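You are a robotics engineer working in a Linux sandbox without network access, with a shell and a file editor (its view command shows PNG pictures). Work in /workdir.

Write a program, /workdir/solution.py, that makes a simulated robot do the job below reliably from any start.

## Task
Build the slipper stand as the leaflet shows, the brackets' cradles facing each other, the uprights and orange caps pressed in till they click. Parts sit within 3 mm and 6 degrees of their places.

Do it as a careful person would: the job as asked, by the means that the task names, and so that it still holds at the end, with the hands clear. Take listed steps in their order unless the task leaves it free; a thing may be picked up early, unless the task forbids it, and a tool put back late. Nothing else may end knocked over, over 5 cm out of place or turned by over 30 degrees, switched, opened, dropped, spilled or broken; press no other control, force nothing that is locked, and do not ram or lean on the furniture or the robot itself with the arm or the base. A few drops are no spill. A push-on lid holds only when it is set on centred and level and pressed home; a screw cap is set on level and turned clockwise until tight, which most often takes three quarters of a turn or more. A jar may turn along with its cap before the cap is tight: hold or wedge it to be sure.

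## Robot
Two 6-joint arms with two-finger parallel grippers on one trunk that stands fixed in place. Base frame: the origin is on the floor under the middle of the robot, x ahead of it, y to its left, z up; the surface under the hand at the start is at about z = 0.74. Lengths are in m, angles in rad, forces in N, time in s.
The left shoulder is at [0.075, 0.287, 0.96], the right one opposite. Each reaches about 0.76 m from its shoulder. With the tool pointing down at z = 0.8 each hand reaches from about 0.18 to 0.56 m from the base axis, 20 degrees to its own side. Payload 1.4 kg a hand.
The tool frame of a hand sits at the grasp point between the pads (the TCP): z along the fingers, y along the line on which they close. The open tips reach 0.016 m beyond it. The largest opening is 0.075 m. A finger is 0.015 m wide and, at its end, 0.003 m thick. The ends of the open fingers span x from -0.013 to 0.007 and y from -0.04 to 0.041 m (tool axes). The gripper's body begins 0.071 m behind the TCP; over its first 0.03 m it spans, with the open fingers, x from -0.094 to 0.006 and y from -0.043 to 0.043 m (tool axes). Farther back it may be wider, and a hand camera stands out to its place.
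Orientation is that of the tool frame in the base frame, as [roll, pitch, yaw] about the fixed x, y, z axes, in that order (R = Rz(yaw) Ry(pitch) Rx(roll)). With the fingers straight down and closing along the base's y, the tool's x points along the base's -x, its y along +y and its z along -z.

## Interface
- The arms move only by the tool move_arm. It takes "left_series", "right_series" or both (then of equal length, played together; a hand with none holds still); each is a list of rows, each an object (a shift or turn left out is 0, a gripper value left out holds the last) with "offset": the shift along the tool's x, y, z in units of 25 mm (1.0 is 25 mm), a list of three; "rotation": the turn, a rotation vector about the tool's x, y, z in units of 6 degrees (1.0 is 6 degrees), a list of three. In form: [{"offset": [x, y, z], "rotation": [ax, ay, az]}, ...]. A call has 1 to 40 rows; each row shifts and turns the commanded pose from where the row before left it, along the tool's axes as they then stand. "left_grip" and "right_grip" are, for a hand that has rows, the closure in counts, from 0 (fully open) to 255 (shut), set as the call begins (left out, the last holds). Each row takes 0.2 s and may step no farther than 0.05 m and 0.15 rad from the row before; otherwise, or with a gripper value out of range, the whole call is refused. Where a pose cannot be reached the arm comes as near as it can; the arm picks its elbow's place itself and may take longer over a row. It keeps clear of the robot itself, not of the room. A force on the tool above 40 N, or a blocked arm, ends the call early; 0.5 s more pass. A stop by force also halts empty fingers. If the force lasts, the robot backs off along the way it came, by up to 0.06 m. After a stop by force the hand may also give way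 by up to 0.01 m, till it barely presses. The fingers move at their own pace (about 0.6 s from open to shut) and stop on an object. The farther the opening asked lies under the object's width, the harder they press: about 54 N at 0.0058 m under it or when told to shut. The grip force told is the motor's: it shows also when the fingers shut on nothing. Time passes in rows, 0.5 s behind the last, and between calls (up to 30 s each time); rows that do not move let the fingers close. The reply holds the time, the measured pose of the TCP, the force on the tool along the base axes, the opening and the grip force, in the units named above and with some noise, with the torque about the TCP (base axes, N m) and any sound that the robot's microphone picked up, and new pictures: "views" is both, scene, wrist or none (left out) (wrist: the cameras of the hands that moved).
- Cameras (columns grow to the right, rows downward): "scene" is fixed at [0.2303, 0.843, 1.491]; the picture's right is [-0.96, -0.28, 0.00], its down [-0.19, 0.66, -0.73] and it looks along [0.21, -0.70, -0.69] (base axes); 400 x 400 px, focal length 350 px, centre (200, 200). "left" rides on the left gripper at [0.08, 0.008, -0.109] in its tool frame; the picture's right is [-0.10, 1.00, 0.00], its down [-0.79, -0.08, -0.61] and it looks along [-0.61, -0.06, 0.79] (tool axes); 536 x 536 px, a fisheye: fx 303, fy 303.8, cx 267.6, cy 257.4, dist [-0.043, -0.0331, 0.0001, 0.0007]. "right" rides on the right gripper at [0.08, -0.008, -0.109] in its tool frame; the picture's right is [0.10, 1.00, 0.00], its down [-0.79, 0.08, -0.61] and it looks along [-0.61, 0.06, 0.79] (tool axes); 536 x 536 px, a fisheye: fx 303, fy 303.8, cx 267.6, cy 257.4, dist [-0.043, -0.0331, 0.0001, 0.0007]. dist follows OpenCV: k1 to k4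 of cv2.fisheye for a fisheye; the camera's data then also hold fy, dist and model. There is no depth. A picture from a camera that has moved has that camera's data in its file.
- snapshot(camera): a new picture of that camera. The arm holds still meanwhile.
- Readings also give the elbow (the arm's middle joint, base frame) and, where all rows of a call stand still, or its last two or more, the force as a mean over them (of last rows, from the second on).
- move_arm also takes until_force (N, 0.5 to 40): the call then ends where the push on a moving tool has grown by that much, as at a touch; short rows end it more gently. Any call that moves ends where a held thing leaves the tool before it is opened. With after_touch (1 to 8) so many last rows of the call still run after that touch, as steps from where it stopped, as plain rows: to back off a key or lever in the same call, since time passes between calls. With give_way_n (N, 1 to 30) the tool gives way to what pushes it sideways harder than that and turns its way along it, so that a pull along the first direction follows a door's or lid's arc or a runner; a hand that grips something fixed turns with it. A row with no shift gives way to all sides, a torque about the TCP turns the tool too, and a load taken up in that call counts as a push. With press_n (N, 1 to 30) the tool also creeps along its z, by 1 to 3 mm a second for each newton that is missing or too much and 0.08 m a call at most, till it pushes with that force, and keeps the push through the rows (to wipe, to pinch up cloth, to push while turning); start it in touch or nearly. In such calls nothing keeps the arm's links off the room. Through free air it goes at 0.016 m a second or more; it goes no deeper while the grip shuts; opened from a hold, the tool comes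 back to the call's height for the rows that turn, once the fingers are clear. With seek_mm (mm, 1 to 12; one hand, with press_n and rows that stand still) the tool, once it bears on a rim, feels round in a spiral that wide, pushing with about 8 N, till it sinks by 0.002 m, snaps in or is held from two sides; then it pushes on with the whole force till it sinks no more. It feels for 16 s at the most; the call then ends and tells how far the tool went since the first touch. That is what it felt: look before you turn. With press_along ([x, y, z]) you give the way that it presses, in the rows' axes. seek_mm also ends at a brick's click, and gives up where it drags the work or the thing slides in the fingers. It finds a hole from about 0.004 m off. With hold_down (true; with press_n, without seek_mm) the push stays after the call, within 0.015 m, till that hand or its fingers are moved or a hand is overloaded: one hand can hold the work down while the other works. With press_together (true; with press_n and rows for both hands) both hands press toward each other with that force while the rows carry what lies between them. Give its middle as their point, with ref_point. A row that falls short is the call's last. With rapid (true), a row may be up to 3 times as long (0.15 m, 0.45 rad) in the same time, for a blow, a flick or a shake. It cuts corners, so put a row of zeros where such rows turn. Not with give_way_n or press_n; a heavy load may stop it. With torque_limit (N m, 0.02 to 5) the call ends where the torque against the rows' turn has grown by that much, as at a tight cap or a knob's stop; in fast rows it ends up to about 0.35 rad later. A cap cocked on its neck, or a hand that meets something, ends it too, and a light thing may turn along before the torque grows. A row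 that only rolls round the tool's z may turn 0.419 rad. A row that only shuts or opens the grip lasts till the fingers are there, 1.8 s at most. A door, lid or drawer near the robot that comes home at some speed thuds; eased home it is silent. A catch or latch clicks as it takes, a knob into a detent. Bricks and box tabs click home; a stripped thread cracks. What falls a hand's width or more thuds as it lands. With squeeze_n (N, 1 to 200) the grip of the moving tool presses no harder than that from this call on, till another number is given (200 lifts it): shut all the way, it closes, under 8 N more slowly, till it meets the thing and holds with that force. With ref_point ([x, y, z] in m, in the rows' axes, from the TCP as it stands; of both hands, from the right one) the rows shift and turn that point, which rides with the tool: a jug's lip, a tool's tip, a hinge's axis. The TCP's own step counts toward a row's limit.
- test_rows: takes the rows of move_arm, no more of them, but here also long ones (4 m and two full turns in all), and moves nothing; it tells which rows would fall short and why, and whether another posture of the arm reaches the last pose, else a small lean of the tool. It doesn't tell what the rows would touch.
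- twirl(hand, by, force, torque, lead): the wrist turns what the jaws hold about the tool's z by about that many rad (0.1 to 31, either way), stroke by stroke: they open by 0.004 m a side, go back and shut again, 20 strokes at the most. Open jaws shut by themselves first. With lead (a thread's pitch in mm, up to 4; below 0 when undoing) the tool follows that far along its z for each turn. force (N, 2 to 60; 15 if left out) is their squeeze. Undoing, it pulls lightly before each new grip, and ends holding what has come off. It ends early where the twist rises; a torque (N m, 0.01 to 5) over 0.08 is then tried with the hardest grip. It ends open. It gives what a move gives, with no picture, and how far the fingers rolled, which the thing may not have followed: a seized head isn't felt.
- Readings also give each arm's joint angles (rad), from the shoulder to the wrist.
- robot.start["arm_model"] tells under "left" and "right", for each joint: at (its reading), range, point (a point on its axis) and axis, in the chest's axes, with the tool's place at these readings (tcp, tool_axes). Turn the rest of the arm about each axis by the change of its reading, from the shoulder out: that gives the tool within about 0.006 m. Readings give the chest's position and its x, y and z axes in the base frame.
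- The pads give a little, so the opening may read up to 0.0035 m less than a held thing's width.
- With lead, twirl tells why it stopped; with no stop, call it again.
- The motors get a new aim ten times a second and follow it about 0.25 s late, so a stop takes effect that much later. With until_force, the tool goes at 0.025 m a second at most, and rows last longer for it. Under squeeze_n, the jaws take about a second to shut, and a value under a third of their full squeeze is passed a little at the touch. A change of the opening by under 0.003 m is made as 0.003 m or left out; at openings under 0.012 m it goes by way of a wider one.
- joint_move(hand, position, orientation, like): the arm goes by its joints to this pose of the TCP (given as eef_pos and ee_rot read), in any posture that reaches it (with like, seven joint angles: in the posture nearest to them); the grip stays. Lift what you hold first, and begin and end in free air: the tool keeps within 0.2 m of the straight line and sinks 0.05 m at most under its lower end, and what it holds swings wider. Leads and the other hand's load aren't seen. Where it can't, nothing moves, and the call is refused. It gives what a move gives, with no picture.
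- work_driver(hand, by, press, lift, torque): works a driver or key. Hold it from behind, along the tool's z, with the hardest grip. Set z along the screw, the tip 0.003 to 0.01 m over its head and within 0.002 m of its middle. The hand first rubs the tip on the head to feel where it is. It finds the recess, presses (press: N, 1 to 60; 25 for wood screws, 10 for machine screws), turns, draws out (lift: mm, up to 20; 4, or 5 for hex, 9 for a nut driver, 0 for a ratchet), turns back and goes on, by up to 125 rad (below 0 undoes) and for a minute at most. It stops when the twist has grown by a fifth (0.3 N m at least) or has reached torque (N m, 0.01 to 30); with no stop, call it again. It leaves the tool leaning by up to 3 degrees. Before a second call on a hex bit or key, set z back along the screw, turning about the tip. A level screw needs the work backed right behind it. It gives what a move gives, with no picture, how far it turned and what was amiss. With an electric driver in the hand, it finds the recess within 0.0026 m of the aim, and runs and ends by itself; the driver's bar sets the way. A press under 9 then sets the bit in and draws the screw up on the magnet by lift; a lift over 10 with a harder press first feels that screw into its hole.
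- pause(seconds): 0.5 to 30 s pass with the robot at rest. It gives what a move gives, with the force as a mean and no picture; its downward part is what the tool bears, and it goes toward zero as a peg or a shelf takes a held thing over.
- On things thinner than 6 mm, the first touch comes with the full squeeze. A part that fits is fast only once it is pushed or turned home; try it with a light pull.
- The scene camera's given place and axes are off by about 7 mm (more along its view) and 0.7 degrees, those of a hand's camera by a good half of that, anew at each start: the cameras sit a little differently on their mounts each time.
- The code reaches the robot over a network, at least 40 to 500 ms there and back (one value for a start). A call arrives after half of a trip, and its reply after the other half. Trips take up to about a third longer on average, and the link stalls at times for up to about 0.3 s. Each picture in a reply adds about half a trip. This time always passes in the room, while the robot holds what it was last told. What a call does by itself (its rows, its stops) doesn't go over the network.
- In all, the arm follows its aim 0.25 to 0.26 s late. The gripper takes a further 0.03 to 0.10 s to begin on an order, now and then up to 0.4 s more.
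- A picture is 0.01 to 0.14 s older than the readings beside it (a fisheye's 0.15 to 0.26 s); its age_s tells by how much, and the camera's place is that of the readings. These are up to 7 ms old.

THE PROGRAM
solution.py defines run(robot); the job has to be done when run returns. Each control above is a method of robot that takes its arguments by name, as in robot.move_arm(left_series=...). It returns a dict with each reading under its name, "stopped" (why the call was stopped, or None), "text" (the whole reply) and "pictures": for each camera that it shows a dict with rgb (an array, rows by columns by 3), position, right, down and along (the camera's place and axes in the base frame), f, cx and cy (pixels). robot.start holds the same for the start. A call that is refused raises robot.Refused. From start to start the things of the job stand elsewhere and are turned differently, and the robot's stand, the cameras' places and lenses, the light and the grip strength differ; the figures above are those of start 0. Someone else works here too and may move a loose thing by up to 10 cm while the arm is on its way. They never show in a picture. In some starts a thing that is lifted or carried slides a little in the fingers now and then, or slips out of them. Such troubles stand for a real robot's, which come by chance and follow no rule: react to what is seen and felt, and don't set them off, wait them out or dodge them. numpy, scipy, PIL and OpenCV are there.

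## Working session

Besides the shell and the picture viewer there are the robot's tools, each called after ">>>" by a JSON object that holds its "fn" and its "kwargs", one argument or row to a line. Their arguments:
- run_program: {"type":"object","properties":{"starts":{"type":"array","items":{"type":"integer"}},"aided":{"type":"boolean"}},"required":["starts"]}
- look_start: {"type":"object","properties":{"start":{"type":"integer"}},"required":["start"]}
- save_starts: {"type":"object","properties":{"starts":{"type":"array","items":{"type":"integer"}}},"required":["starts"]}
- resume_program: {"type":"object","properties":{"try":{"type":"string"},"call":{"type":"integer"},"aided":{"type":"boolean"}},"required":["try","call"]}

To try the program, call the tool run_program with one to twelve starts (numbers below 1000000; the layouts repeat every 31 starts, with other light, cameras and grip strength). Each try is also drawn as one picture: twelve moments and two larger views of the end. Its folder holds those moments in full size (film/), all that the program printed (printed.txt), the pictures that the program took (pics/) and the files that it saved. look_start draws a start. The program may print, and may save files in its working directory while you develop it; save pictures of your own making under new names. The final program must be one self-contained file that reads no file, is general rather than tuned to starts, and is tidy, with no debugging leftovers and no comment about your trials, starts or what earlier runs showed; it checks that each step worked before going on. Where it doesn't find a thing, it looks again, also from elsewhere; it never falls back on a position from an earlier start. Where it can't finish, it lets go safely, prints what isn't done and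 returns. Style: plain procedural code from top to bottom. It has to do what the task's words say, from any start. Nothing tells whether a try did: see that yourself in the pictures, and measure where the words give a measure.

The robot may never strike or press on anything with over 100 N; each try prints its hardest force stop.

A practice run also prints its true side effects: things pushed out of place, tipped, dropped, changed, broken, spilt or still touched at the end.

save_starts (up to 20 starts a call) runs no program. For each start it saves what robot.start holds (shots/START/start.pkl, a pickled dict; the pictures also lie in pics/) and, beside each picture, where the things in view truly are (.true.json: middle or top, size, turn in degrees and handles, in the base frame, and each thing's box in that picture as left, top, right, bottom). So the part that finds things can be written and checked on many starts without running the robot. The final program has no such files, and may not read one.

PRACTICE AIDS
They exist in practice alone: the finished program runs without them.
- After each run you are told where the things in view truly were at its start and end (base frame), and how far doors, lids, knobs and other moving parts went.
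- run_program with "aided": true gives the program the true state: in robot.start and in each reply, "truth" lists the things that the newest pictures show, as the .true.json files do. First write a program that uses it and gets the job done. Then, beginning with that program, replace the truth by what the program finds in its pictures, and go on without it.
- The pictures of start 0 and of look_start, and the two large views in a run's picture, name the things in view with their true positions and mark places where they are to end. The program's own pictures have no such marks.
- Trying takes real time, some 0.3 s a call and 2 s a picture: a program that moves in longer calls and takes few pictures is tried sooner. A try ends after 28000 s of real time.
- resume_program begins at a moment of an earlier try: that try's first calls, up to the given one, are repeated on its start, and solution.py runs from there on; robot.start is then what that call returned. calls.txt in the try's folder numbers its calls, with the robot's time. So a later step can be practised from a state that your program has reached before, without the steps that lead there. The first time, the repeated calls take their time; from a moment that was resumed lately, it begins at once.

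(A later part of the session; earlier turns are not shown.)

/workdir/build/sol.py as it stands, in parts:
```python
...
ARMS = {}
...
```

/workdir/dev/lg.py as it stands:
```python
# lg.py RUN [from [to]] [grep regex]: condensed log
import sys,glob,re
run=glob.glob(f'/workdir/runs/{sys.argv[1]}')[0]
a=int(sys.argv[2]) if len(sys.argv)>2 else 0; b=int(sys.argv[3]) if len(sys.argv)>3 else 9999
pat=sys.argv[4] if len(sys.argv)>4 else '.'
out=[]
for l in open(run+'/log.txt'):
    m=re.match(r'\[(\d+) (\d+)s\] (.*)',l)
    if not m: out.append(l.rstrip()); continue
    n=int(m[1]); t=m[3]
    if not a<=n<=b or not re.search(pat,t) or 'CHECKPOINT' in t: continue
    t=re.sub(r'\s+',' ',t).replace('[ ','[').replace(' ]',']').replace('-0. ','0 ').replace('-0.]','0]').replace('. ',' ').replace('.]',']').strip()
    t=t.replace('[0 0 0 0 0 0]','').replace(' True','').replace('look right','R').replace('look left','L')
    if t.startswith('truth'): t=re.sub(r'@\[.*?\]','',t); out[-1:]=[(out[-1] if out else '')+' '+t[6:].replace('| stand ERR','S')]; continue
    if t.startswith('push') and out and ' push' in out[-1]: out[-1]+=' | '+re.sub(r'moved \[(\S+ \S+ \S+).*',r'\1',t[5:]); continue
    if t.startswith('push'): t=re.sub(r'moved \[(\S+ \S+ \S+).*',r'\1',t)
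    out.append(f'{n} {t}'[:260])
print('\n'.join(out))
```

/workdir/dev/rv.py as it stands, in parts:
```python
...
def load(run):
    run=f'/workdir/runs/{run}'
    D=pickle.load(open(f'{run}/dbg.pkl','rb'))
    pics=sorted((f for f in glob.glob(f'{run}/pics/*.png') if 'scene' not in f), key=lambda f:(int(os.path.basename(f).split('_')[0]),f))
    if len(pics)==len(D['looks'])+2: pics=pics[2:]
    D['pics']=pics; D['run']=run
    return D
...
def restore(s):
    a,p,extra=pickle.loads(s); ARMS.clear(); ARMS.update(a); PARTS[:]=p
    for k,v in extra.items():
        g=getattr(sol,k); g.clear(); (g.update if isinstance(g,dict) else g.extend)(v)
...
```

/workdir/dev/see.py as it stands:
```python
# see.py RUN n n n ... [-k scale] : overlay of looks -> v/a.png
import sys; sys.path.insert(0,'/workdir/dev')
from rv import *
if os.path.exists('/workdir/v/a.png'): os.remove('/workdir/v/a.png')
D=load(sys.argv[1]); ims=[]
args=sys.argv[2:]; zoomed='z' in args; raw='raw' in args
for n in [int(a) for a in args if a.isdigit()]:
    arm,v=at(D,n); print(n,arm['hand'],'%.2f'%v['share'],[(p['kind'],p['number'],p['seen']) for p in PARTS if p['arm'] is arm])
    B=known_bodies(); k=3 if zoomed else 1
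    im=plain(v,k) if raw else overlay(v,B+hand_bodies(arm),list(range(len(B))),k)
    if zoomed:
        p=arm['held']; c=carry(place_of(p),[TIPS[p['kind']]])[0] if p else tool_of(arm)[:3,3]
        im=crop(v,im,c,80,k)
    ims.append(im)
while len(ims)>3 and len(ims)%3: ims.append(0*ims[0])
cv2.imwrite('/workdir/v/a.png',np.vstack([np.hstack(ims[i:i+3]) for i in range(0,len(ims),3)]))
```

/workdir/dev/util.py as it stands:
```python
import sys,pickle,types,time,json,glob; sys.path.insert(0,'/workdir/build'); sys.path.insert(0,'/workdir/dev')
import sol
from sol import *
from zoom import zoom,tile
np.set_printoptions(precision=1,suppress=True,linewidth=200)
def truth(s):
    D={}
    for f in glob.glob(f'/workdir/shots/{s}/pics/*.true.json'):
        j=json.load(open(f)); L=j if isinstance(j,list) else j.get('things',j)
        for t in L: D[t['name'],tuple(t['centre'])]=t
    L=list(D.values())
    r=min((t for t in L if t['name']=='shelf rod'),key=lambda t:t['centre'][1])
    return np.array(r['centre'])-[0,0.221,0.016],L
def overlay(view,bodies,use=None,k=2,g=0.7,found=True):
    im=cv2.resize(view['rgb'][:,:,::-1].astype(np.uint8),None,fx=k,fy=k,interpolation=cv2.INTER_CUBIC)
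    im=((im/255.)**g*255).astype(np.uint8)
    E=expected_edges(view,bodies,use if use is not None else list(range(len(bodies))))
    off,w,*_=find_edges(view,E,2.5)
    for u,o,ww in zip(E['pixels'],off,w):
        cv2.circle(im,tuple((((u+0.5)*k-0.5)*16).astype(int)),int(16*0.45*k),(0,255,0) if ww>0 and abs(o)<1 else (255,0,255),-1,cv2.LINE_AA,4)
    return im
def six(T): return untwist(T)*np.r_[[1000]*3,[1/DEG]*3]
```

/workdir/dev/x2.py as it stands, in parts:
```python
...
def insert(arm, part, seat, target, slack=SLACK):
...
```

>>> {"fn": "run_program", "kwargs": {
  "starts": [1,2,4,15,26,12],
  "aided": true
}}

```text
start 1: the program ran to its end; ended at 1112 s after 606 calls; force stops 0; side effects: none; picture: runs/017_start1/film.png
truly, at the start (base frame, m): side bracket middle [0.455, -0.155, 0.772], turned -90.0 degrees; side bracket middle [0.455, -0.214, 0.772], turned 90.0 degrees; shelf rod middle [0.42, 0.281, 0.768], turned 0.0 degrees; shelf rod middle [0.42, 0.336, 0.768], turned 0.0 degrees; shelf rod middle [0.42, 0.391, 0.768], turned 0.0 degrees; shelf rod middle [0.42, 0.446, 0.768], turned 0.0 degrees; upright tube middle [0.455, -0.285, 0.827], turned -90.0 degrees; upright tube middle [0.455, -0.345, 0.827], turned -90.0 degrees; upright tube middle [0.535, -0.285, 0.827], turned -90.0 degrees; upright tube middle [0.535, -0.345, 0.827], turned -90.0 degrees; corner cap middle [0.317, -0.186, 0.764], turned 38.0 degrees; corner cap middle [0.404, -0.314, 0.764], turned -165.0 degrees; corner cap middle [0.332, -0.363, 0.764], turned 177.0 degrees; corner cap middle [0.316, -0.293, 0.764], turned 69.0 degrees; slipper stand bottom middle [0.45, 0.06, 0.775], turned -90.0 degrees; slipper stand board middle [0.42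, 0.06, 0.755], turned -90.0 degrees
truly, at the end (base frame, m): side bracket middle [0.448, 0.207, 0.928], turned -90.0 degrees; side bracket middle [0.45, -0.092, 0.928], turned 90.0 degrees; shelf rod middle [0.386, 0.058, 0.929], turned -90.0 degrees; shelf rod middle [0.512, 0.059, 0.929], turned -90.0 degrees; shelf rod middle [0.47, 0.059, 0.929], turned -90.0 degrees; shelf rod middle [0.428, 0.059, 0.929], turned -90.0 degrees; upright tube middle [0.353, 0.207, 0.853], turned -34.0 degrees; upright tube middle [0.543, 0.208, 0.853], turned -73.0 degrees; upright tube middle [0.545, -0.092, 0.853], turned -69.0 degrees; upright tube middle [0.355, -0.093, 0.853], turned -71.0 degrees; corner cap middle [0.543, 0.208, 0.95], turned 81.0 degrees; corner cap middle [0.353, 0.207, 0.95], turned -125.0 degrees; corner cap middle [0.545, -0.092, 0.95], turned -95.0 degrees; corner cap middle [0.355, -0.093, 0.95], turned 141.0 degrees
The stand is built.

start 2: the program ran to its end; ended at 1029 s after 600 calls; force stops 0; side effects: none; picture: runs/017_start2/film.png
truly, at the start (base frame, m): side bracket middle [0.238, -0.239, 0.768], turned 8.0 degrees; side bracket middle [0.455, -0.164, 0.772], turned 90.0 degrees; shelf rod middle [0.42, 0.331, 0.768], turned 0.0 degrees; shelf rod middle [0.42, 0.386, 0.768], turned 0.0 degrees; shelf rod middle [0.42, 0.441, 0.768], turned 0.0 degrees; shelf rod middle [0.42, 0.496, 0.768], turned 0.0 degrees; upright tube middle [0.455, -0.235, 0.827], turned -90.0 degrees; upright tube middle [0.455, -0.295, 0.827], turned -90.0 degrees; upright tube middle [0.535, -0.235, 0.827], turned -90.0 degrees; upright tube middle [0.535, -0.295, 0.827], turned -90.0 degrees; corner cap middle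 [0.343, -0.121, 0.764], turned -32.0 degrees; corner cap middle [0.383, -0.208, 0.764], turned -115.0 degrees; corner cap middle [0.398, -0.285, 0.764], turned 45.0 degrees; corner cap middle [0.328, -0.262, 0.764], turned 35.0 degrees; slipper stand bottom middle [0.45, 0.11, 0.775], turned -90.0 degrees; slipper stand board middle [0.42, 0.11, 0.755], turned -90.0 degrees
truly, at the end (base frame, m): side bracket middle [0.452, 0.259, 0.928], turned -91.0 degrees; side bracket middle [0.446, -0.039, 0.928], turned 89.0 degrees; shelf rod middle [0.386, 0.112, 0.929], turned -91.0 degrees; shelf rod middle [0.512, 0.11, 0.929], turned -91.0 degrees; shelf rod middle [0.469, 0.111, 0.929], turned -91.0 degrees; shelf rod middle [0.427, 0.111, 0.929], turned -91.0 degrees; upright tube middle [0.547, 0.258, 0.853], turned -44.0 degrees; upright tube middle [0.357, 0.262, 0.853], turned -21.0 degrees; upright tube middle [0.351, -0.038, 0.853], turned -39.0 degrees; upright tube middle [0.541, -0.042, 0.853], turned -65.0 degrees; corner cap middle [0.357, 0.262, 0.95], turned 18.0 degrees; corner cap middle [0.547, 0.258, 0.95], turned -51.0 degrees; corner cap middle [0.541, -0.042, 0.95], turned 98.0 degrees; corner cap middle [0.351, -0.038, 0.95], turned 110.0 degrees; slipper stand bottom middle [0.449, 0.11, 0.775], turned -91.0 degrees
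The stand is built.

start 4: the program ran to its end; ended at 1289 s after 677 calls; force stops 0; side effects: none; picture: runs/017_start4/film.png
truly, at the start (base frame, m): side bracket middle [0.555, -0.256, 0.772], turned -90.0 degrees; side bracket middle [0.555, -0.314, 0.772], turned 90.0 degrees; shelf rod middle [0.52, 0.181, 0.768], turned 0.0 degrees; shelf rod middle [0.52, 0.236, 0.768], turned 0.0 degrees; shelf rod middle [0.52, 0.291, 0.768], turned 0.0 degrees; shelf rod middle [0.52, 0.346, 0.768], turned 0.0 degrees; upright tube middle [0.555, -0.385, 0.827], turned -90.0 degrees; upright tube middle [0.555, -0.445, 0.827], turned -90.0 degrees; upright tube middle [0.635, -0.385, 0.827], turned -90.0 degrees; upright tube middle [0.635, -0.445, 0.827], turned -90.0 degrees; corner cap middle [0.45, -0.358, 0.764], turned 178.0 degrees; corner cap middle [0.495, -0.432, 0.764], turned 139.0 degrees; corner cap middle [0.409, -0.348, 0.764], turned 91.0 degrees; corner cap middle [0.438, -0.458, 0.764], turned 28.0 degrees
truly, at the end (base frame, m): side bracket middle [0.538, 0.11, 0.928], turned -90.0 degrees; side bracket middle [0.54, -0.189, 0.928], turned 90.0 degrees; shelf rod middle [0.476, -0.039, 0.929], turned -90.0 degrees; shelf rod middle [0.56, -0.039, 0.929], turned -89.0 degrees; shelf rod middle [0.602, -0.038, 0.929], turned -90.0 degrees; shelf rod middle [0.518, -0.039, 0.929], turned -90.0 degrees; upright tube middle [0.443, 0.11, 0.853], turned -44.0 degrees; upright tube middle [0.633, 0.111, 0.853], turned -43.0 degrees; upright tube middle [0.635, -0.189, 0.853], turned -67.0 degrees; upright tube middle [0.445, -0.19, 0.853], turned -69.0 degrees; corner cap middle [0.635, -0.189, 0.95], turned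 -152.0 degrees; corner cap middle [0.633, 0.111, 0.95], turned -150.0 degrees; corner cap middle [0.445, -0.191, 0.95], turned 164.0 degrees; corner cap middle [0.443, 0.11, 0.95], turned 81.0 degrees
The stand is built.

start 15: the program ran to its end; ended at 1099 s after 540 calls; force stops 0; side effects: none; picture: runs/017_start15/film.png
truly, at the start (base frame, m): side bracket middle [0.475, -0.466, 0.752], turned -87.0 degrees; side bracket middle [0.405, -0.264, 0.772], turned 90.0 degrees; shelf rod middle [0.37, 0.231, 0.768], turned 0.0 degrees; shelf rod middle [0.37, 0.286, 0.768], turned 0.0 degrees; shelf rod middle [0.37, 0.341, 0.768], turned 0.0 degrees; shelf rod middle [0.37, 0.396, 0.768], turned 0.0 degrees; upright tube middle [0.405, -0.335, 0.827], turned -90.0 degrees; upright tube middle [0.405, -0.395, 0.827], turned -90.0 degrees; upright tube middle [0.485, -0.335, 0.827], turned -90.0 degrees; upright tube middle [0.485, -0.395, 0.827], turned -90.0 degrees; corner cap middle [0.321, -0.36, 0.764], turned 79.0 degrees; corner cap middle [0.245, -0.275, 0.768], turned -90.0 degrees; corner cap middle [0.256, -0.362, 0.764], turned -79.0 degrees; corner cap middle [0.332, -0.407, 0.764], turned 106.0 degrees; slipper stand bottom middle [0.4, 0.01, 0.775], turned -90.0 degrees; slipper stand board middle [0.37, 0.01, 0.755], turned -90.0 degrees
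truly, at the end (base frame, m): side bracket middle [0.25, 0.039, 0.772], turned -174.0 degrees; side bracket middle [0.418, -0.165, 0.928], turned 97.0 degrees; shelf rod middle [0.37, 0.231, 0.768], turned 0.0 degrees; shelf rod middle [0.37, 0.286, 0.768], turned 0.0 degrees; shelf rod middle [0.37, 0.341, 0.768], turned 0.0 degrees; shelf rod middle [0.37, 0.396, 0.768], turned 0.0 degrees; upright tube middle [0.476, 0.144, 0.853], turned -19.0 degrees; upright tube middle [0.512, -0.154, 0.853], turned -12.0 degrees; upright tube middle [0.287, 0.121, 0.853], turned -21.0 degrees; upright tube middle [0.323, -0.177, 0.853], turned 35.0 degrees; corner cap middle [0.321, -0.36, 0.764], turned 79.0 degrees; corner cap middle [0.245, -0.275, 0.768], turned -90.0 degrees; corner cap middle [0.256, -0.362, 0.764], turned -79.0 degrees; corner cap middle [0.332, -0.407, 0.764], turned 106.0 degrees
The left arm goes on from its measured pose.
The left arm goes on from its measured pose.
The left arm goes on from its measured pose.
The left arm goes on from its measured pose.
The left arm goes on from its measured pose.
The left arm goes on from its measured pose.
The left arm goes on from its measured pose.
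The left arm goes on from its measured pose.
The left arm goes on from its measured pose.
The left arm goes on from its measured pose.
The left arm goes on from its measured pose.
The left arm goes on from its measured pose.
The left arm goes on from its measured pose.
The left arm goes on from its measured pose.
The left arm goes on from its measured pose.
The left arm goes on from its measured pose.
The left arm goes on from its measured pose.
The left arm goes on from its measured pose.
The left arm goes on from its measured pose.
The left arm goes on from its measured pose.
The left arm goes on from its measured pose.
The left arm goes on from its measured pose.
The left arm goes on from its measured pose.
The left arm goes on from its measured pose.
The left arm goes on from its measured pose.
The left arm goes on from its measured pose.
The left arm goes on from its measured pose.
The left arm goes on from its measured pose.
The left arm goes on from its measured pose.
The left arm goes on from its measured pose.
The left arm goes on from its measured pose.
The left arm goes on from its measured pose.
The left arm goes on from its measured pose.
The left arm goes on from its measured pose.
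The left arm goes on from its measured pose.
Not fitted: the brackets, the rods, the caps.

start 26: the program ran to its end; ended at 1187 s after 645 calls; force stops 0; side effects: none; picture: runs/017_start26/film.png
truly, at the start (base frame, m): side bracket middle [0.505, -0.156, 0.772], turned -90.0 degrees; side bracket middle [0.443, -0.311, 0.77], turned 178.0 degrees; shelf rod middle [0.47, 0.281, 0.768], turned 0.0 degrees; shelf rod middle [0.47, 0.336, 0.768], turned 0.0 degrees; shelf rod middle [0.47, 0.391, 0.768], turned 0.0 degrees; shelf rod middle [0.47, 0.446, 0.768], turned 0.0 degrees; upright tube middle [0.505, -0.285, 0.827], turned -90.0 degrees; upright tube middle [0.505, -0.345, 0.827], turned -90.0 degrees; upright tube middle [0.585, -0.285, 0.827], turned -90.0 degrees; upright tube middle [0.585, -0.345, 0.827], turned -90.0 degrees; corner cap middle [0.533, -0.242, 0.764], turned 93.0 degrees; corner cap middle [0.541, -0.301, 0.764], turned -47.0 degrees; corner cap middle [0.38, -0.212, 0.764], turned 71.0 degrees; corner cap middle [0.506, -0.455, 0.751], turned -164.0 degrees; slipper stand bottom middle [0.5, 0.06, 0.775], turned -90.0 degrees; slipper stand board middle [0.47, 0.06, 0.755], turned -90.0 degrees
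truly, at the end (base frame, m): side bracket middle [0.504, 0.208, 0.928], turned -90.0 degrees; side bracket middle [0.503, -0.091, 0.928], turned 90.0 degrees; shelf rod middle [0.441, 0.06, 0.929], turned -90.0 degrees; shelf rod middle [0.566, 0.059, 0.929], turned -90.0 degrees; shelf rod middle [0.525, 0.06, 0.929], turned -90.0 degrees; shelf rod middle [0.482, 0.06, 0.929], turned -90.0 degrees; upright tube middle [0.409, 0.209, 0.853], turned -39.0 degrees; upright tube middle [0.599, 0.208, 0.853], turned 2.0 degrees; upright tube middle [0.598, -0.092, 0.853], turned -70.0 degrees; upright tube middle [0.408, -0.091, 0.853], turned -54.0 degrees; corner cap middle [0.598, -0.092, 0.95], turned 102.0 degrees; corner cap middle [0.408, -0.091, 0.95], turned -6.0 degrees; corner cap middle [0.599, 0.208, 0.95], turned 102.0 degrees; corner cap middle [0.409, 0.209, 0.95], turned 175.0 degrees
The stand is built.

start 12: the program ran to its end; ended at 1190 s after 663 calls; force stops 0; side effects: none; picture: runs/017_start12/film.png
truly, at the start (base frame, m): side bracket middle [0.305, -0.229, 0.77], turned -13.0 degrees; side bracket middle [0.41, -0.314, 0.77], turned -7.0 degrees; shelf rod middle [0.47, 0.281, 0.768], turned 0.0 degrees; shelf rod middle [0.47, 0.336, 0.768], turned 0.0 degrees; shelf rod middle [0.47, 0.391, 0.768], turned 0.0 degrees; shelf rod middle [0.47, 0.446, 0.768], turned 0.0 degrees; upright tube middle [0.505, -0.285, 0.827], turned -90.0 degrees; upright tube middle [0.505, -0.345, 0.827], turned -90.0 degrees; upright tube middle [0.585, -0.285, 0.827], turned -90.0 degrees; upright tube middle [0.585, -0.345, 0.827], turned -90.0 degrees; corner cap middle [0.478, -0.212, 0.764], turned 62.0 degrees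; corner cap middle [0.344, -0.366, 0.764], turned -33.0 degrees; corner cap middle [0.542, -0.255, 0.764], turned 103.0 degrees; corner cap middle [0.583, -0.211, 0.764], turned 145.0 degrees; slipper stand bottom middle [0.5, 0.06, 0.775], turned -90.0 degrees; slipper stand board middle [0.47, 0.06, 0.755], turned -90.0 degrees
truly, at the end (base frame, m): side bracket middle [0.495, 0.209, 0.928], turned -90.0 degrees; side bracket middle [0.497, -0.09, 0.928], turned 90.0 degrees; shelf rod middle [0.434, 0.06, 0.929], turned -90.0 degrees; shelf rod middle [0.56, 0.06, 0.929], turned -90.0 degrees; shelf rod middle [0.518, 0.06, 0.929], turned -90.0 degrees; shelf rod middle [0.475, 0.06, 0.929], turned -90.0 degrees; upright tube middle [0.4, 0.208, 0.853], turned -22.0 degrees; upright tube middle [0.592, -0.091, 0.853], turned -71.0 degrees; upright tube middle [0.402, -0.092, 0.853], turned -53.0 degrees; corner cap middle [0.592, -0.09, 0.95], turned 71.0 degrees; corner cap middle [0.402, -0.091, 0.95], turned 73.0 degrees; corner cap middle [0.4, 0.209, 0.95], turned 132.0 degrees; corner cap middle [0.59, 0.209, 0.95], turned -144.0 degrees
The stand is built.
```

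```bash
cd /workdir; cp -r src src_v5; python dev/lg.py 017_start15 150 400 'PLAN|MOVED|PUT|PICK|LOST|INSPECT|TEXT|SURVEY|SEARCH|RESYNC|TOO|travel' | cut -c1-200 | head -70
```

```text
156 PICK w 0.0118
158 travel right 7s miss [3 1.1 -0.9] q [32 47 66 67 15 -81] w 0.0118
164 travel right 4s miss [1 -0.9 -1.5] q [32 46 67 67 15 -81] w 0.0118
191 travel right 4s miss [-0.7 -2.2 -1.5] q [32 47 65 67 15 -81] w 0.012
196 travel right 4s miss [1.2 -0.9 -3.2] q [32 46 67 66 15 -80] w 0.012
201 travel right 4s miss [1.7 0.3 -1.3] q [31 46 67 66 15 -81] w 0.0119
207 travel right 4s miss [0 -2 -0.8] q [32 47 66 68 15 -80] w 0.0119
212 travel right 4s miss [-0.3 -2.6 0.6] q [29 50 63 67 14 -85] w 0.0119
232 TEXT move_arm heard: snap
233 PUT
237 MOVED tube3 clicked fresh
237 PLAN tube4 left cost inf grasp [-3 1 -60 116 -21 116] to [100 429 24 -136 14 108] cpu 7
240 travel left 29s miss [3.3 0.3 -1.6] q [31 44 68 69 9 -85] w 0.03
243 travel left 11s miss [-0.3 0.3 2.3] q [-2 38 90 58 -20 82] w 0.03
244 LOST tube4
244 PICK_OUT 2 cpu 1 tube4 [163, 450, 79, 10, 0, -2, -1, 10, -1];
244 INSPECT tube4 [([163, 450, 79, 10, 0, -2, -1, 10, -1], (37.8)), ([161, 453, 68, -10, -1, 2, 1, -10, 2], (21.4)), ([153, 460, 54, 2, 0, 10, -1, 10, 0], 0)] ERR[54.5 315.2 -22]@[108 135 101] y-20.0 
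244 PLAN tube4 left cost inf grasp [-1 -3 -61 -42 72 50] to [163 450 79 -8 98 -4] cpu 7
245 travel left 13s miss [-1.3 -2.4 5.9] q [22 34 69 63 12 45] w 0.03
247 travel left 6s miss [-1.1 1 -3.9] q [-5 52 57 68 -30 100] w 0.03
248 LOST tube4
248 PICK_OUT 2 cpu 1 tube4 None;
248 INSPECT tube4 [([115, -405, 75, -10, 0, 0, 0, 10, 0], 0), ([115, -405, 75, 0, 0, 10, 0, 10, 0], 0), ([115, -405, 75, 0, 0, -10, 0, -10, 0], 0)]
249 travel left 9s miss [-0.2 -1 3.1] q [17 36 72 64 -5 -18] w 0.03
251 travel left 5s miss [-1.2 0.9 1] q [28 36 82 66 19 -77] w 0.03
252 PICK_OUT 2 cpu 1 tube4 None;
253 travel left 3s miss [-0.6 -1.4 -0.9] q [35 40 74 72 19 -70] w 0.03
254 PICK_OUT 3 cpu 1 tube4 None;
255 travel left 5s miss [0.9 0.2 -0.1] q [5 29 87 65 9 -90] w 0.03
256 PICK_OUT 3 cpu 1 tube4 None;
257 travel left 7s miss [0.2 1 -0.7] q [44 6 117 62 8 -61] w 0.03
258 PICK_OUT 3 cpu 1 tube4 None;
259 travel left 5s miss [-1 1.4 2] q [1 14 108 66 7 -44] w 0.03
260 PICK_OUT 3 cpu 1 tube4 None;
261 travel left 8s miss [1.6 -1.3 -0.9] q [-31 43 60 70 5 33] w 0.03
262 PICK_OUT 3 cpu 1 tube4 [76, 121, 46, 0, -10, 0, 10, 0, 1];
262 SEARCH
262 PLAN tube4 right cost 15.2 grasp [-2 0 2 -159 -14 -74] to [-53 -169 101 0 0 -74] final cpu 0
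264 travel left 12s miss [-0.8 -0.2 0.3] q [-2 43 72 68 20 -77] w 0.03
267 travel left 13s miss [0.4 0.4 -1.8] q [-43 42 68 74 -9 72] w 0.03
268 INSPECT tube4 [([76, 123, 46, 0, -10, 0, 10, 0, 0], (77.1)), ([76, 101, 46, 0, 10, 0, -10, 0, -1], (53.8)), ([76, 121, 46, 0, 0, 10, 10, 0, 0], 0)] ERR[-0.4 1.7 0.4]@[76 121 46] y-179.0 t91
268 PLAN tube4 right cost 15.5 grasp [-2 -1 -28 -147 -40 -69] to [-52 -180 101 0 0 96] final cpu 0
272 travel right 23s miss [-1.7 1.1 -3.2] q [48 39 95 -5 -15 -48] w 0.028
284 PICK w 0.0119
287 travel right 14s miss [-1.6 0.7 2.6] q [1 43 99 73 -39 34] w 0.012
303 TEXT move_arm heard: snap
304 PUT
308 MOVED tube4 clicked fresh
309 travel right 6s miss [-3.4 0 -7.9] q [1 17 91 68 -25 93] w 0.0309
311 travel right 4s miss [-2 -1.9 2.1] q [24 38 69 66 -35 97] w 0.0309
312 SURVEY tube tube2 0/0 tube3 26/32 tube4 28/30 tube5 0/0 tube2 35/40 tube3 0/0 tube4 0/0 tube5 39/42
312 PLAN bracket10 right cost 12.3 grasp [1 -2 19 -179 0 16] to [47 -175 156 0 0 -173] final cpu 0
313 travel right 6s miss [4.7 -0.4 3.4] q [3 43 70 65 -5 -15] w 0.0309
315 travel right 5s miss [-6.9 0.3 -5.7] q [3 21 102 53 -5 35] w 0.0309
316 INSPECT bracket10 [([34, -276, 1, 0, 0, 10, 0, -10, 0], (97.2)), ([38, -290, 26, 0, 10, -3, 0, 3, 10], 0), ([38, -274, 29, 0, 0, -10, 0, 10, 0], 0)] ERR[-0.4 0.1 1.3]@[34 -275 20] y90.0 t0
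316 PLAN bracket10 right cost 12.2 grasp [1 -2 19 -179 0 16] to [47 -175 156 0 0 -173] final cpu 0
317 travel right 5s miss [-1.2 0.6 2] q [4 23 114 31 -3 6] w 0.037
328 PICK w 0.0213
330 travel right 8s miss [-0.1 1.2 2.9] q [19 22 80 65 -2 14] w 0.0211
347 PUT
351 MOVED bracket10 fresh
351 PLAN bracket11 right cost 46.8 grasp [-95 10 46 91 91 -52] to [32 -260 0 0 0 164] cpu 3
352 travel right 8s miss [2.4 3.5 -1.1] q [-27 44 72 62 -4 -35] w 0.0302
354 travel right 5s miss [-5.1 -0.2 -4.4] q [-3 48 68 60 5 -91] w 0.0302
355 INSPECT bracket11 [([106, -492, 4, 0, 10, 0, 0, 0, 10], (108.0)), ([105, -457, 4, 0, -10, 0, 0, 0, 10], (103.2)), ([105, -478, 28, 0, 2, -10, 0, -10, -2], 0)] ERR[0.4 4.4 3.5]@[105 -476 0] y-87.0 
355 PLAN bracket11 right cost 43.6 grasp [25 8 18 90 0 0] to [25 -318 13 18 -118 -118] cpu 3
356 travel right 10s miss [3.5 -1.1 9.6] q [-23 49 76 53 -4 -24] w 0.0433
367 PICK w 0.0273
369 travel right 10s miss [1.9 -1.4 1.2] q [1 28 116 33 -4 -14] w 0.0273
374 PUT
```

View /workdir/runs/017_start15/film.png

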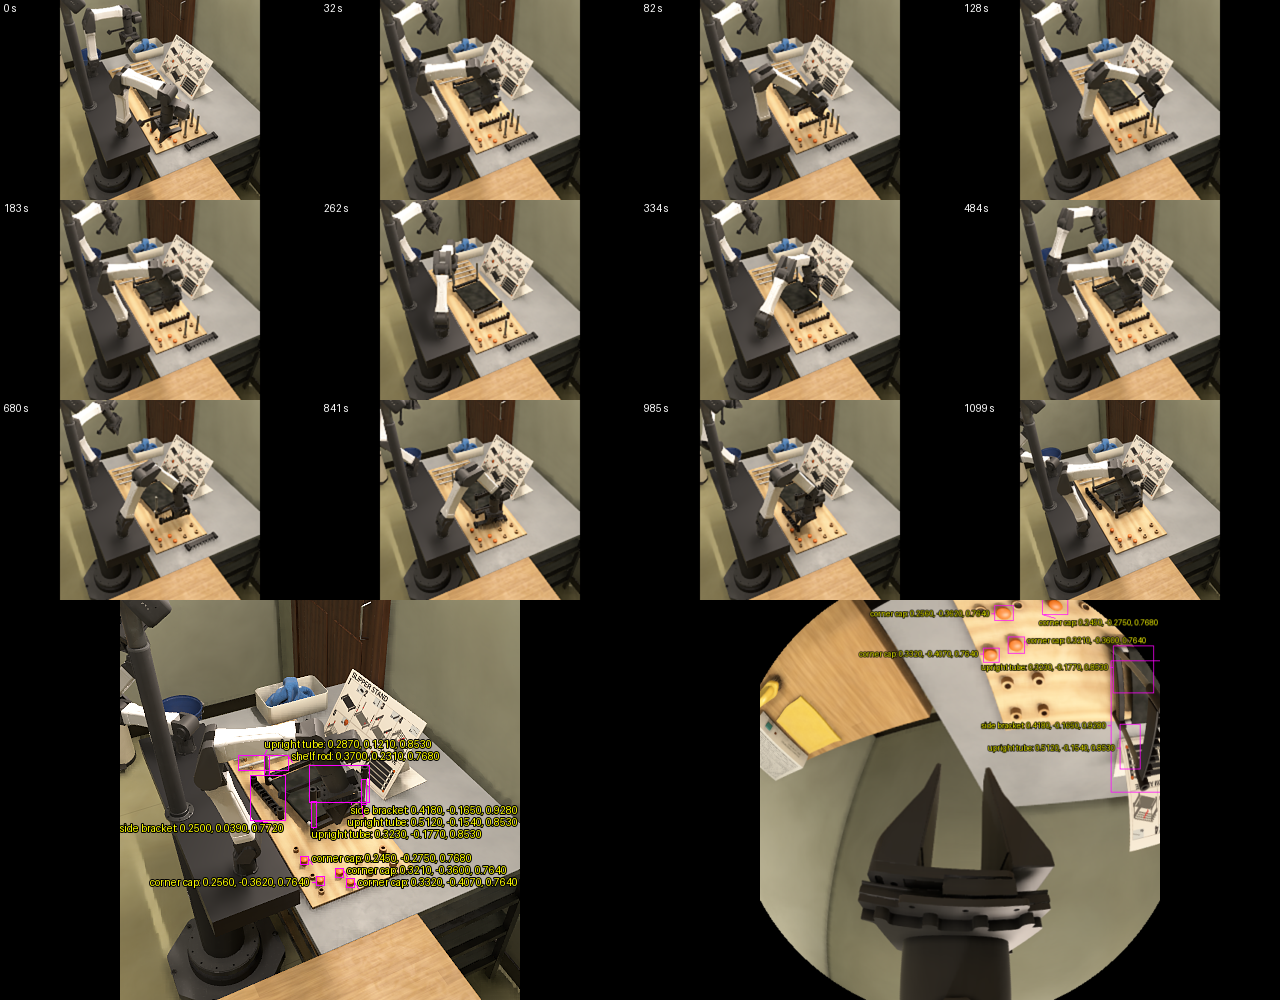

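```bash
cd /workdir && python dev/lg.py 017_start15 96 232 | sed 's/jump/j/; s/ S\[.*//' | cut -c1-210 | grep -v "settle\|PICK_OUT\|PRESS" | head -64
```

```text
96 travel left 4s miss [0.8 1.3 0.9] q [-54 15 92 74 1 21] w 0.03
97 L 0.86 j [0.7 -0.1 -0.8] stand [0.2 0.1 0]
98 travel left 5s miss [-0.4 -0.3 -0.8] q [-17 -1 110 73 0 -22] w 0.03
99 L 0.91 j [-0.5 0.3 1.4] stand [-0.1 0 0]
99 LOST tube4
99 INSPECT tube4 [([115, -345, 75, -10, 0, 0, 0, 10, 0], 0), ([115, -345, 75, 0, 0, 10, 0, 10, 0], 0), ([115, -345, 75, 0, 0, -10, 0, -10, 0], 0)]
100 travel left 5s miss [1.6 2.2 1.6] q [-25 13 106 63 0 19] w 0.03
101 L 0.92 j [0 0.4 -0.4] stand [-0.1 0.1 0]
102 travel left 3s miss [-0.4 -7.9 -1.3] q [-39 23 91 67 -2 6] w 0.03
103 L 0.59 j [0.1 0.4 -0.5] stand [0 0 0]
104 travel left 6s miss [-1.9 1.5 1.3] q [-17 24 94 72 1 -2] w 0.03
105 L 0.76 j [1.3 -0.1 -0.5] stand [0 0 0]
105 SEARCH
105 PLAN tube5 right cost 11.7 grasp [-1 0 33 13 150 -4] to [-62 153 101 0 0 70] final cpu 1
107 travel right 14s miss [-1.1 -1.5 -0.2] q [-15 15 106 26 -6 -3] w 0.0281
108 R 0.72 j [0.1 -0.3 0.9] stand [0 0 0] | tube5 71/71 [0.1 -0.2 0.1 -0.1 0.1 0] tube5 ERR[0.1 -0.2 0.1] y-90.0 t0
110 R 0.74 j [-0.2 0.5 -0.6] stand [0 0 0] | tube5 75/76 [0.2 -0.1 0.2 -0.1 0.1 0] tube5 ERR[0.3 -0.2 0.3] y-90.0 t0
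118 R 0.76 j [-0.3 0.9 -0.3] stand [0 0 0] | tube5 24/24 [0 0.3 0 -0.2 0 0] tube5 ERR[0.3 -0.9 0.3] y-90.0 t0
119 PICK w 0.012
120 R 0.75 j [0 -0.3 0.2] stand [0 0 0] | tube5 50/52 [0 0 -0.1 0.1 0 -0.1] tube5 ERR[0.6 0.1 0.4] y-90.0 t0
121 travel right 8s miss [1.1 0.8 -2.5] q [62 37 69 41 -3 3] w 0.012
122 R 0.62 j [0.6 -0.6 -0.1] stand [0 0 0] | tube5 9/42 [0 0 0.1 -0.1 0 0.1] tube5 ERR[0.4 -0.2 -0.1] y-20.0 t0
124 R 0.62 j [0.6 -0.1 0.2] stand [0 0 0] | tube5 2/44  tube5 ERR[0.3 -0.7 -0.6] y-20.0 t0
135 lower (-0.7 -2.4 -27.9) (0.7 -0.3 -22.9) (1.3 0.7 -20.3) (0.5 1.4 -15.3) (0.2 1.0 -12.0) (0.2 0.4 -7.8) (0.9 0.8 -2.9) (1.2 1.5 2.9) end [1.2 1.5 2.9 1.6 -0.5 -0.2] F [0.5 -0.5 1]
136 push 5 -2.5 -0.7 -3.9 | 9 -0.8 -0.7 -0.6
138 TEXT move_arm heard: snap
138 push 13 -1.1 -1.1 -1.3
139 push 0 2.8 -1.3 0.8
139 PUT
140 push 0 -0.8 0.3 -0.2
143 R 0.63 j [0.4 -0.4 0] stand [0 0 0] | tube5 1/62  tube5 ERR[6.8 15 26] y-20.0 t9
143 MOVED tube5 clicked
143 PLAN tube3 right cost 10.8 grasp [1 1 -12 55 -151 10] to [127 -147 101 0 0 80] final cpu 0
145 travel right 16s miss [-1.2 -1 1.8] q [-5 42 80 69 10 -42] w 0.028
146 R 0.69 j [2.5 0.8 -1.2] stand [0 0 0] | tube3 30/35 [0 0.1 0 -0.1 0 0] tube3 ERR[0 0.1 0] y-90.0 t0
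148 R 0.73 j [0.5 0.2 -0.6] stand [0 0 0] | tube3 41/51 [0 -0.2 0 0 0 0] tube3 ERR[0 0 0] y-90.0 t0
155 R 0.70 j [1.1 0.3 -0.5] stand [0 0 0] | tube3 21/23 [0.1 -0.1 0 0.1 0.1 0] tube3 ERR[0.1 -0.1 0] y-90.0 t0
156 PICK w 0.0118
157 R 0.70 j [0.3 0.2 -0.8] stand [0 0 0] | tube3 18/20 [0 0.1 -0.1 0.1 0 0] tube3 ERR[0.3 -0.4 0] y-90.0 t0
158 travel right 7s miss [3 1.1 -0.9] q [32 47 66 67 15 -81] w 0.0118
159 R 0.55 j [-0.4 0.4 0] stand [0 0 0] | tube3 17/22 [0 -0.1 0.1 0 0 0] tube3 ERR[-0.2 -0.1 -0.6] y-15.0 t1
161 R False 0.51 j [0 0 0] stand [0 0 0] | tube3 17/22 [0 0 0.1 -0.1 0 0] tube3 ERR[-0.5 1 -0.8] y-15.0 t0
163 R 0.59 j [0.4 1 0] stand [0 0 0] | tube3 17/21 [0 0 -0.1 0.1 0 0] tube3 ERR[-0.5 0.5 0.2] y-14.0 t0
164 travel right 4s miss [1 -0.9 -1.5] q [32 46 67 67 15 -81] w 0.0118
165 R False 0.55 j [0 0 0] stand [0 0 0] | tube3 17/21 [0 0 0.1 -0.1 0 0] tube3 ERR[0.1 0.4 -1] y-14.0 t0
166 R 0.56 j [-0.8 -0.6 -0.2] stand [0 0 0] | tube3 17/22 [0 0 -0.1 0.1 0 0] tube3 ERR[-0.8 -0.1 -0.1] y-14.0 t0
178 lower (0.9 -0.3 -25.9) (3.3 1.0 -19.6) (-3.5 -2.6 -19.1) (0.4 1.0 -13.8) (0.5 1.1 -10.8) (0.7 1.4 -10.1) (0.8 1.6 -10.1) (0.8 1.2 -10.2) (0.3 2.2 -9.9) end [0.3 2.2 -9.9 1 0.4 1.9] F [-6.5 -0.9 8.5]
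179 push 5 -1.5 1 -1.1 | 9 -17.3 6.1 -27.1
181 push 13 -5.2 1.2 -9.3 | 16 0.5 -0.3 -0.3 | 19 -1.6 -0.2 -1.4 | 22 -0.4 0 -0.4 | 25 0.2 0.2 -0.4 | 28 -0.2 0.1 -0.3
187 push 0 1.8 -1.6 4.2
188 R False 0.40 j [0 0 0] stand [0 0 0] | tube3 17/22 [0 0 0.1 -0.1 0 0] tube3 ERR[-1.2 -0.3 -0.5] y-16.0 t5
190 R False 0.48 j [0 0 0] stand [0 0 0] | tube3 17/22  tube3 ERR[-1.2 -2.1 -0.6] y-16.0 t5
191 travel right 4s miss [-0.7 -2.2 -1.5] q [32 47 65 67 15 -81] w 0.012
192 R False 0.51 j [0 0 0] stand [0 0 0] | tube3 17/22  tube3 ERR[-0.7 -0.7 -1] y-14.0 t1
193 R False 0.52 j [0 0 0] stand [0 0 0] | tube3 17/22  tube3 ERR[-0.7 -0.7 -1] y-14.0 t1
195 R 0.60 j [0.2 0.9 -0.2] stand [0 0 0] | tube3 14/21 [0 0 0 0.1 0 0] tube3 ERR[-0.7 0.8 -0.7] y-14.0 t1
196 travel right 4s miss [1.2 -0.9 -3.2] q [32 46 67 66 15 -80] w 0.012
197 R False 0.52 j [0 0 0] stand [0 0 0] | tube3 14/21 [0 0 0 -0.1 0 0] tube3 ERR[-0.5 1 -1.3] y-14.0 t1
198 R False 0.51 j [0 0 0] stand [0 0 0] | tube3 14/21  tube3 ERR[-0.5 1 -0.3] y-14.0 t1
200 R 0.58 j [0.5 0.5 0.2] stand [0 0 0] | tube3 17/22 [0 0.1 -0.1 0.1 0 0] tube3 ERR[-0.8 0.4 -0.1] y-12.0 t2
201 travel right 4s miss [1.7 0.3 -1.3] q [31 46 67 66 15 -81] w 0.0119
202 R 0.55 j [-0.6 -0.2 0.1] stand [0 0 0] | tube3 15/22  tube3 ERR[-1.1 0.6 -1.1] y-12.0 t0
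204 R False 0.54 j [0 0 0] stand [0 0 0] | tube3 15/22 [0 -0.1 0 -0.1 0 0] tube3 ERR[-0.8 0.2 -0.8] y-12.0 t1
206 R 0.59 j [0.5 1.1 -0.1] stand [0 0 0] | tube3 16/21 [0 0.1 0 0.1 0 0] tube3 ERR[-1.3 0.5 -1] y-12.0 t1
```

```bash
cd /workdir && python dev/lg.py 017_start15 375 470 'PLAN|MOVED|PUT|PICK|LOST|INSPECT|TEXT|SURVEY|SEARCH|RESYNC|TOO|travel' | cut -c1-260 | head -32
```

```text
378 MOVED bracket11 fresh
378 PLAN bracket11 left cost 31.3 grasp [95 7 48 104 -104 38] to [-40 172 0 0 0 0] cpu 3
380 TEXT move_arm left hand out of reach, approached as far as the arm can: row 22 (row 22: the arm can't take that pose from this posture; short by 0.013 m and 0.035 rad)
380 RESYNC left [-444 405 -684 -1840 1214 1279]
380 travel left False 14s miss [168.7 -711.1 -388] q [-7 -19 93 143 -73 -68] w 0.0379
380 PICK False w 0.0379
380 MOVED bracket11
380 PLAN bracket11 left cost 36.3 grasp [95 7 48 104 -104 38] to [-40 172 0 0 0 0] cpu 3
381 TEXT move_arm left hand out of reach, approached as far as the arm can: row 1 (row 1: the arm can't take that pose from this posture; short by 0.01 m and 0.07 rad)
381 RESYNC left [627 57 194 -1260 1277 1165]
382 travel right 10s miss [-4.6 0.9 -1.8] q [-2 44 69 64 -4 20] w 0.0301
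384 TEXT move_arm left hand out of reach, approached as far as the arm can: row 1 (row 1: the arm can't take that pose from this posture; short by 0.011 m and 0.052 rad)
384 RESYNC left [630 57 190 -1266 1278 1171]
385 travel right 5s miss [1.8 0.9 1.7] q [3 30 97 61 -3 -6] w 0.0301
386 INSPECT bracket11 [([15, -283, 11, 3, -10, 0, 0, 0, 10], (112.7)), ([25, -316, 13, -3, 10, 0, 0, 0, 10], (100.6)), ([15, -284, 10, 3, -9, 2, 1, -2, -10], (26.8))] ERR[0.8 -0.4 -0.3]@[20 -302 12] y-136.0 t90
386 PLAN bracket11 right cost 49.2 grasp [-25 8 18 0 127 -127] to [12 -250 13 90 -6 -6] cpu 3
387 TEXT move_arm left hand out of reach, approached as far as the arm can: row 1 (row 1: the arm can't take that pose from this posture; short by 0.011 m and 0.052 rad)
387 RESYNC left [635 56 185 -1273 1278 1178]
388 travel right 11s miss [0.7 -0.8 -0.6] q [2 24 113 41 -2 -13] w 0.0431
397 PICK w 0.0276
399 TEXT move_arm left hand out of reach, approached as far as the arm can: row 1 (row 1: the arm can't take that pose from this posture; short by 0.011 m and 0.052 rad)
399 RESYNC left [636 53 198 -1260 1279 1175]
400 travel right 5s miss [2.7 -0.2 0.6] q [5 26 118 33 -4 15] w 0.0274
407 PUT
411 MOVED bracket11 fresh
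411 PLAN bracket11 right cost 36.9 grasp [95 7 48 104 -104 38] to [-94 -199 0 0 0 -85] cpu 2
412 TEXT move_arm left hand out of reach, approached as far as the arm can: row 1 (row 1: the arm can't take that pose from this posture; short by 0.011 m and 0.052 rad)
412 RESYNC left [646 51 186 -1281 1277 1193]
413 travel right 14s miss [0.7 -1.4 1] q [-19 42 92 56 -53 -104] w 0.0384
424 PICK w 0.0216
426 TEXT move_arm left hand out of reach, approached as far as the arm can: row 1 (row 1: the arm can't take that pose from this posture; short by 0.011 m and 0.052 rad)
426 RESYNC left [647 51 186 -1278 1279 1195]
```

```bash
cd /workdir && python dev/lg.py 017_start15 56 96 | sed 's/jump/j/' | cut -c1-200 | grep -v "settle\|PICK_OUT\|PRESS"; python dev/lg.py 017_start15 97 400 '^look|truth' | grep -o "^[0-9]* \|S\[.*" | paste -sd' ' | sed 's/\([0-9]* \) *\([0-9]*  \)*/\1/g' | cut -c1-900; python - <<'E'
import sys; sys.path.insert(0,'dev')
from rv import *
D=load('017_start15')
np.set_printoptions(precision=2)
for n,name,r,a in D['calls']:
    if 378<=n<=382 and 'left_joint angles' in r: print(n,name,np.array(r['left_joint angles']),r['left_eef_pos'],r['left_ee_rot'],a['left'][0])
restore(D['looks'][-1][2]); print(ARMS['left']['limits'].T,ARMS['left']['signs'])
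E
```

```text
56 R 0.92 j [7.4 3.9 -0.3] stand [0.1 1.3 0.1] | tube4 84/84 [0.1 0 0 -0.1 0 0] tube4 ERR[0.1 0 0] y-90.0 t0 S[-0.2 -0.9 0]
58 R 0.86 j [0.3 -0.1 -0.2] stand [0 0 0] | tube4 101/101 [0.1 0 0.1 -0.1 0.1 0] tube4 ERR[0.2 0.1 0.2] y-90.0 t0 S[-0.2 -0.8 0]
66 R 0.82 j [0.4 0 -0.1] stand [0 0.1 0] | tube4 52/52 [0.1 0.6 0 -0.3 0 0] tube4 ERR[0.2 -0.4 0.2] y-90.0 t0 S[-0.3 -0.8 0]
67 PICK w 0.012
68 R 0.87 j [0.1 0.5 -0.1] stand [0 0.1 0] | tube4 61/64 [0 -0.1 0 0.1 0 0] tube4 ERR[-0.2 0 0.3] y-90.0 t1 S[-0.3 -0.7 0]
69 travel right 7s miss [2.6 1.6 -2.3] q [62 36 69 40 -3 3] w 0.012
70 R 0.81 j [-0.2 0.5 0.5] stand [0.1 0.1 -0.1] | tube4 40/45 [0 0 0 -0.1 0 0] tube4 ERR[-0.9 -0.4 -0.6] y-21.0 t0 S[-0.1 -0.6 0]
72 R 0.80 j [1.4 -0.7 -0.5] stand [0 0.1 0] | tube4 39/45 [0 0 0.1 0 0 0] tube4 ERR[-1.3 -0.5 -0.6] y-22.0 t1 S[-0.1 -0.5 0]
77 lower (-0.9 -0.7 -25.7) (-0.4 -0.7 -25.6) (-1.3 -0.7 -25.5) end [-1.3 -0.7 -25.5 -0.5 -0.4 2] F [-0.4 -0.7 2.5]
78 push 5 -6.5 -9.2 -17 | 9 -0.9 -0.7 -1.5
80 push 13 -1.9 -0.1 -0.7 | 16 -2.4 -0.4 -1.4 | 19 -0.5 -1.2 -2 | 22 -0.4 0.6 -0.5 | 25 -1.1 -1.8 -5.7 | 28 -0.4 0.3 -1.2
86 push 0 7.3 2.3 9
87 R 0.80 j [0.3 -0.5 0.2] stand [0.4 -1.2 0.1] | tube4 28/47 [-0.1 -0.2 -0.1 0.1 0 0] tube4 ERR[-1.6 -3.1 -1.2] y-28.0 t3 S[-0.8 -0.8 0]
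87 PUT
88 push 0 1.2 -0.5 0.3
91 R 0.82 j [0.1 0 0] stand [0.2 0.1 0] | tube4 48/60 [0.2 0.1 0 -0.1 -0.1 0] tube4 ERR[-0.3 -0.4 4.1] y-24.0 t0 S[-0.6 -0.7 0]
91 MOVED tube4 fresh
93 travel left 14s miss [0.9 0.7 0.9] q [-29 5 99 67 1 5] w 0.0298
95 L 0.91 j [-0.2 -0.4 0.1] stand [0.1 0.3 0] | tube4 21/44 [-0.1 0.3 0 0 -0.1 0] tube4 ERR[-0.4 -0.1 4.1] y-24.0 t0 S[-0.5 -0.4 0]
96 travel left 4s miss [0.8 1.3 0.9] q [-54 15 92 74 1 21] w 0.03
97 S[4.5 27.8 0] S[4.5 27.8 0] S[4.5 27.8 0] S[4.5 27.8 0] S[4.5 27.8 0] S[4.5 27.8 0] S[4.5 27.8 0] S[4.5 27.8 0] S[4.5 27.8 0] S[4.5 27.8 0] S[4.5 27.8 0] S[4.5 27.8 0] S[4.5 27.8 0] S[4.5 27.8 0] S[4.5 27.8 0] S[4.5 27.8 0] S[5.5 25.8 0] S[5.5 25.8 0] S[5.5 25.8 0] S[5.5 25.8 0] S[5.5 25.8 0] S[5.5 25.8 0] S[5.5 25.8 0] S[5.5 25.8 0] S[5.5 25.8 0] S[5.5 25.8 0] S[5.5 25.8 0] S[5.5 25.8 0] S[5.5 25.8 0] S[-2.7 14.7 0] S[-3.3 14.4 0] S[-3.4 14.4 0] S[-4.4 14.3 0] S[-0.1 0.6 0] S[-0.1 0.6 0] S[-0.1 0.6 0] S[-0.2 0.4 0] S[-0.6 -0.7 0] S[-0.6 -0.7 0] S[-1.2 1.9 0] S[-1 1.1 0] S[-0.9 1.1 0] S[-0.9 1.3 0] S[-0.9 1.2 0] S[-0.8 1 0] S[-0.7 0.9 0] S[-0.7 0.9 0] S[-0.6 0.8 0] S[-0.7 0.8 0] S[-0.7 0.7 0] S[-0.6 0.1 0] S[-0.5 0.2 0] S[-0.6 0.1 0] S[-0.5 0 0] S[-0.6 0.2 0]
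379 move_arm [-0.45 -0.33  0.    1.76  1.19  1.56  0.01] [0.287, 0.4076, 1.0721] [-3.121, 0.516, -2.672] [ 0.46 -0.33  1.77  1.18  0.02 -0.02]
380 move_arm [-0.62 -0.64  0.    1.12  1.44  1.55 -0.  ] [0.1703, 0.3746, 1.2928] [-3.126, 1.217, -2.527] [ 0.46 -0.33  1.77  1.18  0.02 -0.02]
381 move_arm [-0.64 -0.63  0.    1.12  1.44  1.49 -0.03] [0.1747, 0.3704, 1.293] [3.138, 1.218, -2.591] [-0.14 -0.33  1.62  2.48 -1.26 -1.19]
382 move_arm [-0.64 -0.63  0.    1.11  1.44  1.49 -0.03] [0.1749, 0.3704, 1.2935] [3.138, 1.22, -2.592] [-0.15 -0.33  1.59  2.43 -1.25 -1.14]
[[-3.02 -1.54  0.03 -1.54 -1.54 -2.06]
 [ 2.58  2.06  3.05  1.54  1.54  2.06]] [np.float64(-1.0), np.float64(1.0), np.float64(1.0), np.float64(1.0), np.float64(-1.0), np.float64(-1.0)]
```

```bash
cd /workdir && python - <<'E'
import sys; sys.path.insert(0,'dev')
from rv import *
D=load('017_start15')
np.set_printoptions(precision=3)
for n,name,r,a in D['calls']:
    if 92<=n<=98: print(n,name,r.get('time_s'),r.get('left_eef_pos'),r.get('left_ft_force'),r.get('left_grip_width'),[ (t['name'][:14],t['centre'],t['tilt'],t['yaw']) for t in r.get('truth',[]) if 'bottom' in t['name'] or 'tube' in t['name'] and t['centre'][1]>0] if name=='snapshot' else r['text'].split('\n')[-1][:80])
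E
python dev/see.py 017_start15 91 95 97 99 101 103
```

```text
92 move_arm 183.2 [0.2799, 0.4107, 1.0683] [1.0, -0.1, 0.2] 0.0298 chest axes: [[1.0, 0.0, 0.0], [0.0, 1.0, 0.0], [0.0, 0.0, 1.0]]
93 move_arm 187.5 [0.3128, 0.1593, 0.9768] [-3.2, 2.4, -2.5] 0.0298 chest axes: [[1.0, 0.0, 0.0], [0.0, 1.0, 0.0], [0.0, 0.0, 1.0]]
94 move_arm 189.2 [0.3131, 0.1593, 0.977] [-2.3, 1.9, -0.6] 0.0 chest axes: [[1.0, 0.0, 0.0], [0.0, 1.0, 0.0], [0.0, 0.0, 1.0]]
95 snapshot None None None None [('upright tube', [0.498, 0.163, 0.853], 0, -26.0), ('upright tube', [0.308, 0.163, 0.854], 0, -24.0), ('slipper stand ', [0.403, 0.013, 0.775], 0, -90.0)]
96 move_arm 192.8 [0.2436, 0.0724, 0.9624] [-2.1, 2.8, -2.3] 0.03 chest axes: [[1.0, 0.0, 0.0], [0.0, 1.0, 0.0], [0.0, 0.0, 1.0]]
97 snapshot None None None None [('upright tube', [0.498, 0.163, 0.853], 0, -26.0), ('upright tube', [0.308, 0.163, 0.854], 0, -24.0), ('slipper stand ', [0.403, 0.013, 0.775], 0, -90.0)]
98 move_arm 198.2 [0.2674, 0.2218, 0.9643] [3.0, -1.2, 2.1] 0.03 chest axes: [[1.0, 0.0, 0.0], [0.0, 1.0, 0.0], [0.0, 0.0, 1.0]]
91 right 0.82 []
95 left 0.91 []
97 left 0.86 []
99 left 0.91 []
101 left 0.92 []
103 left 0.59 []
```

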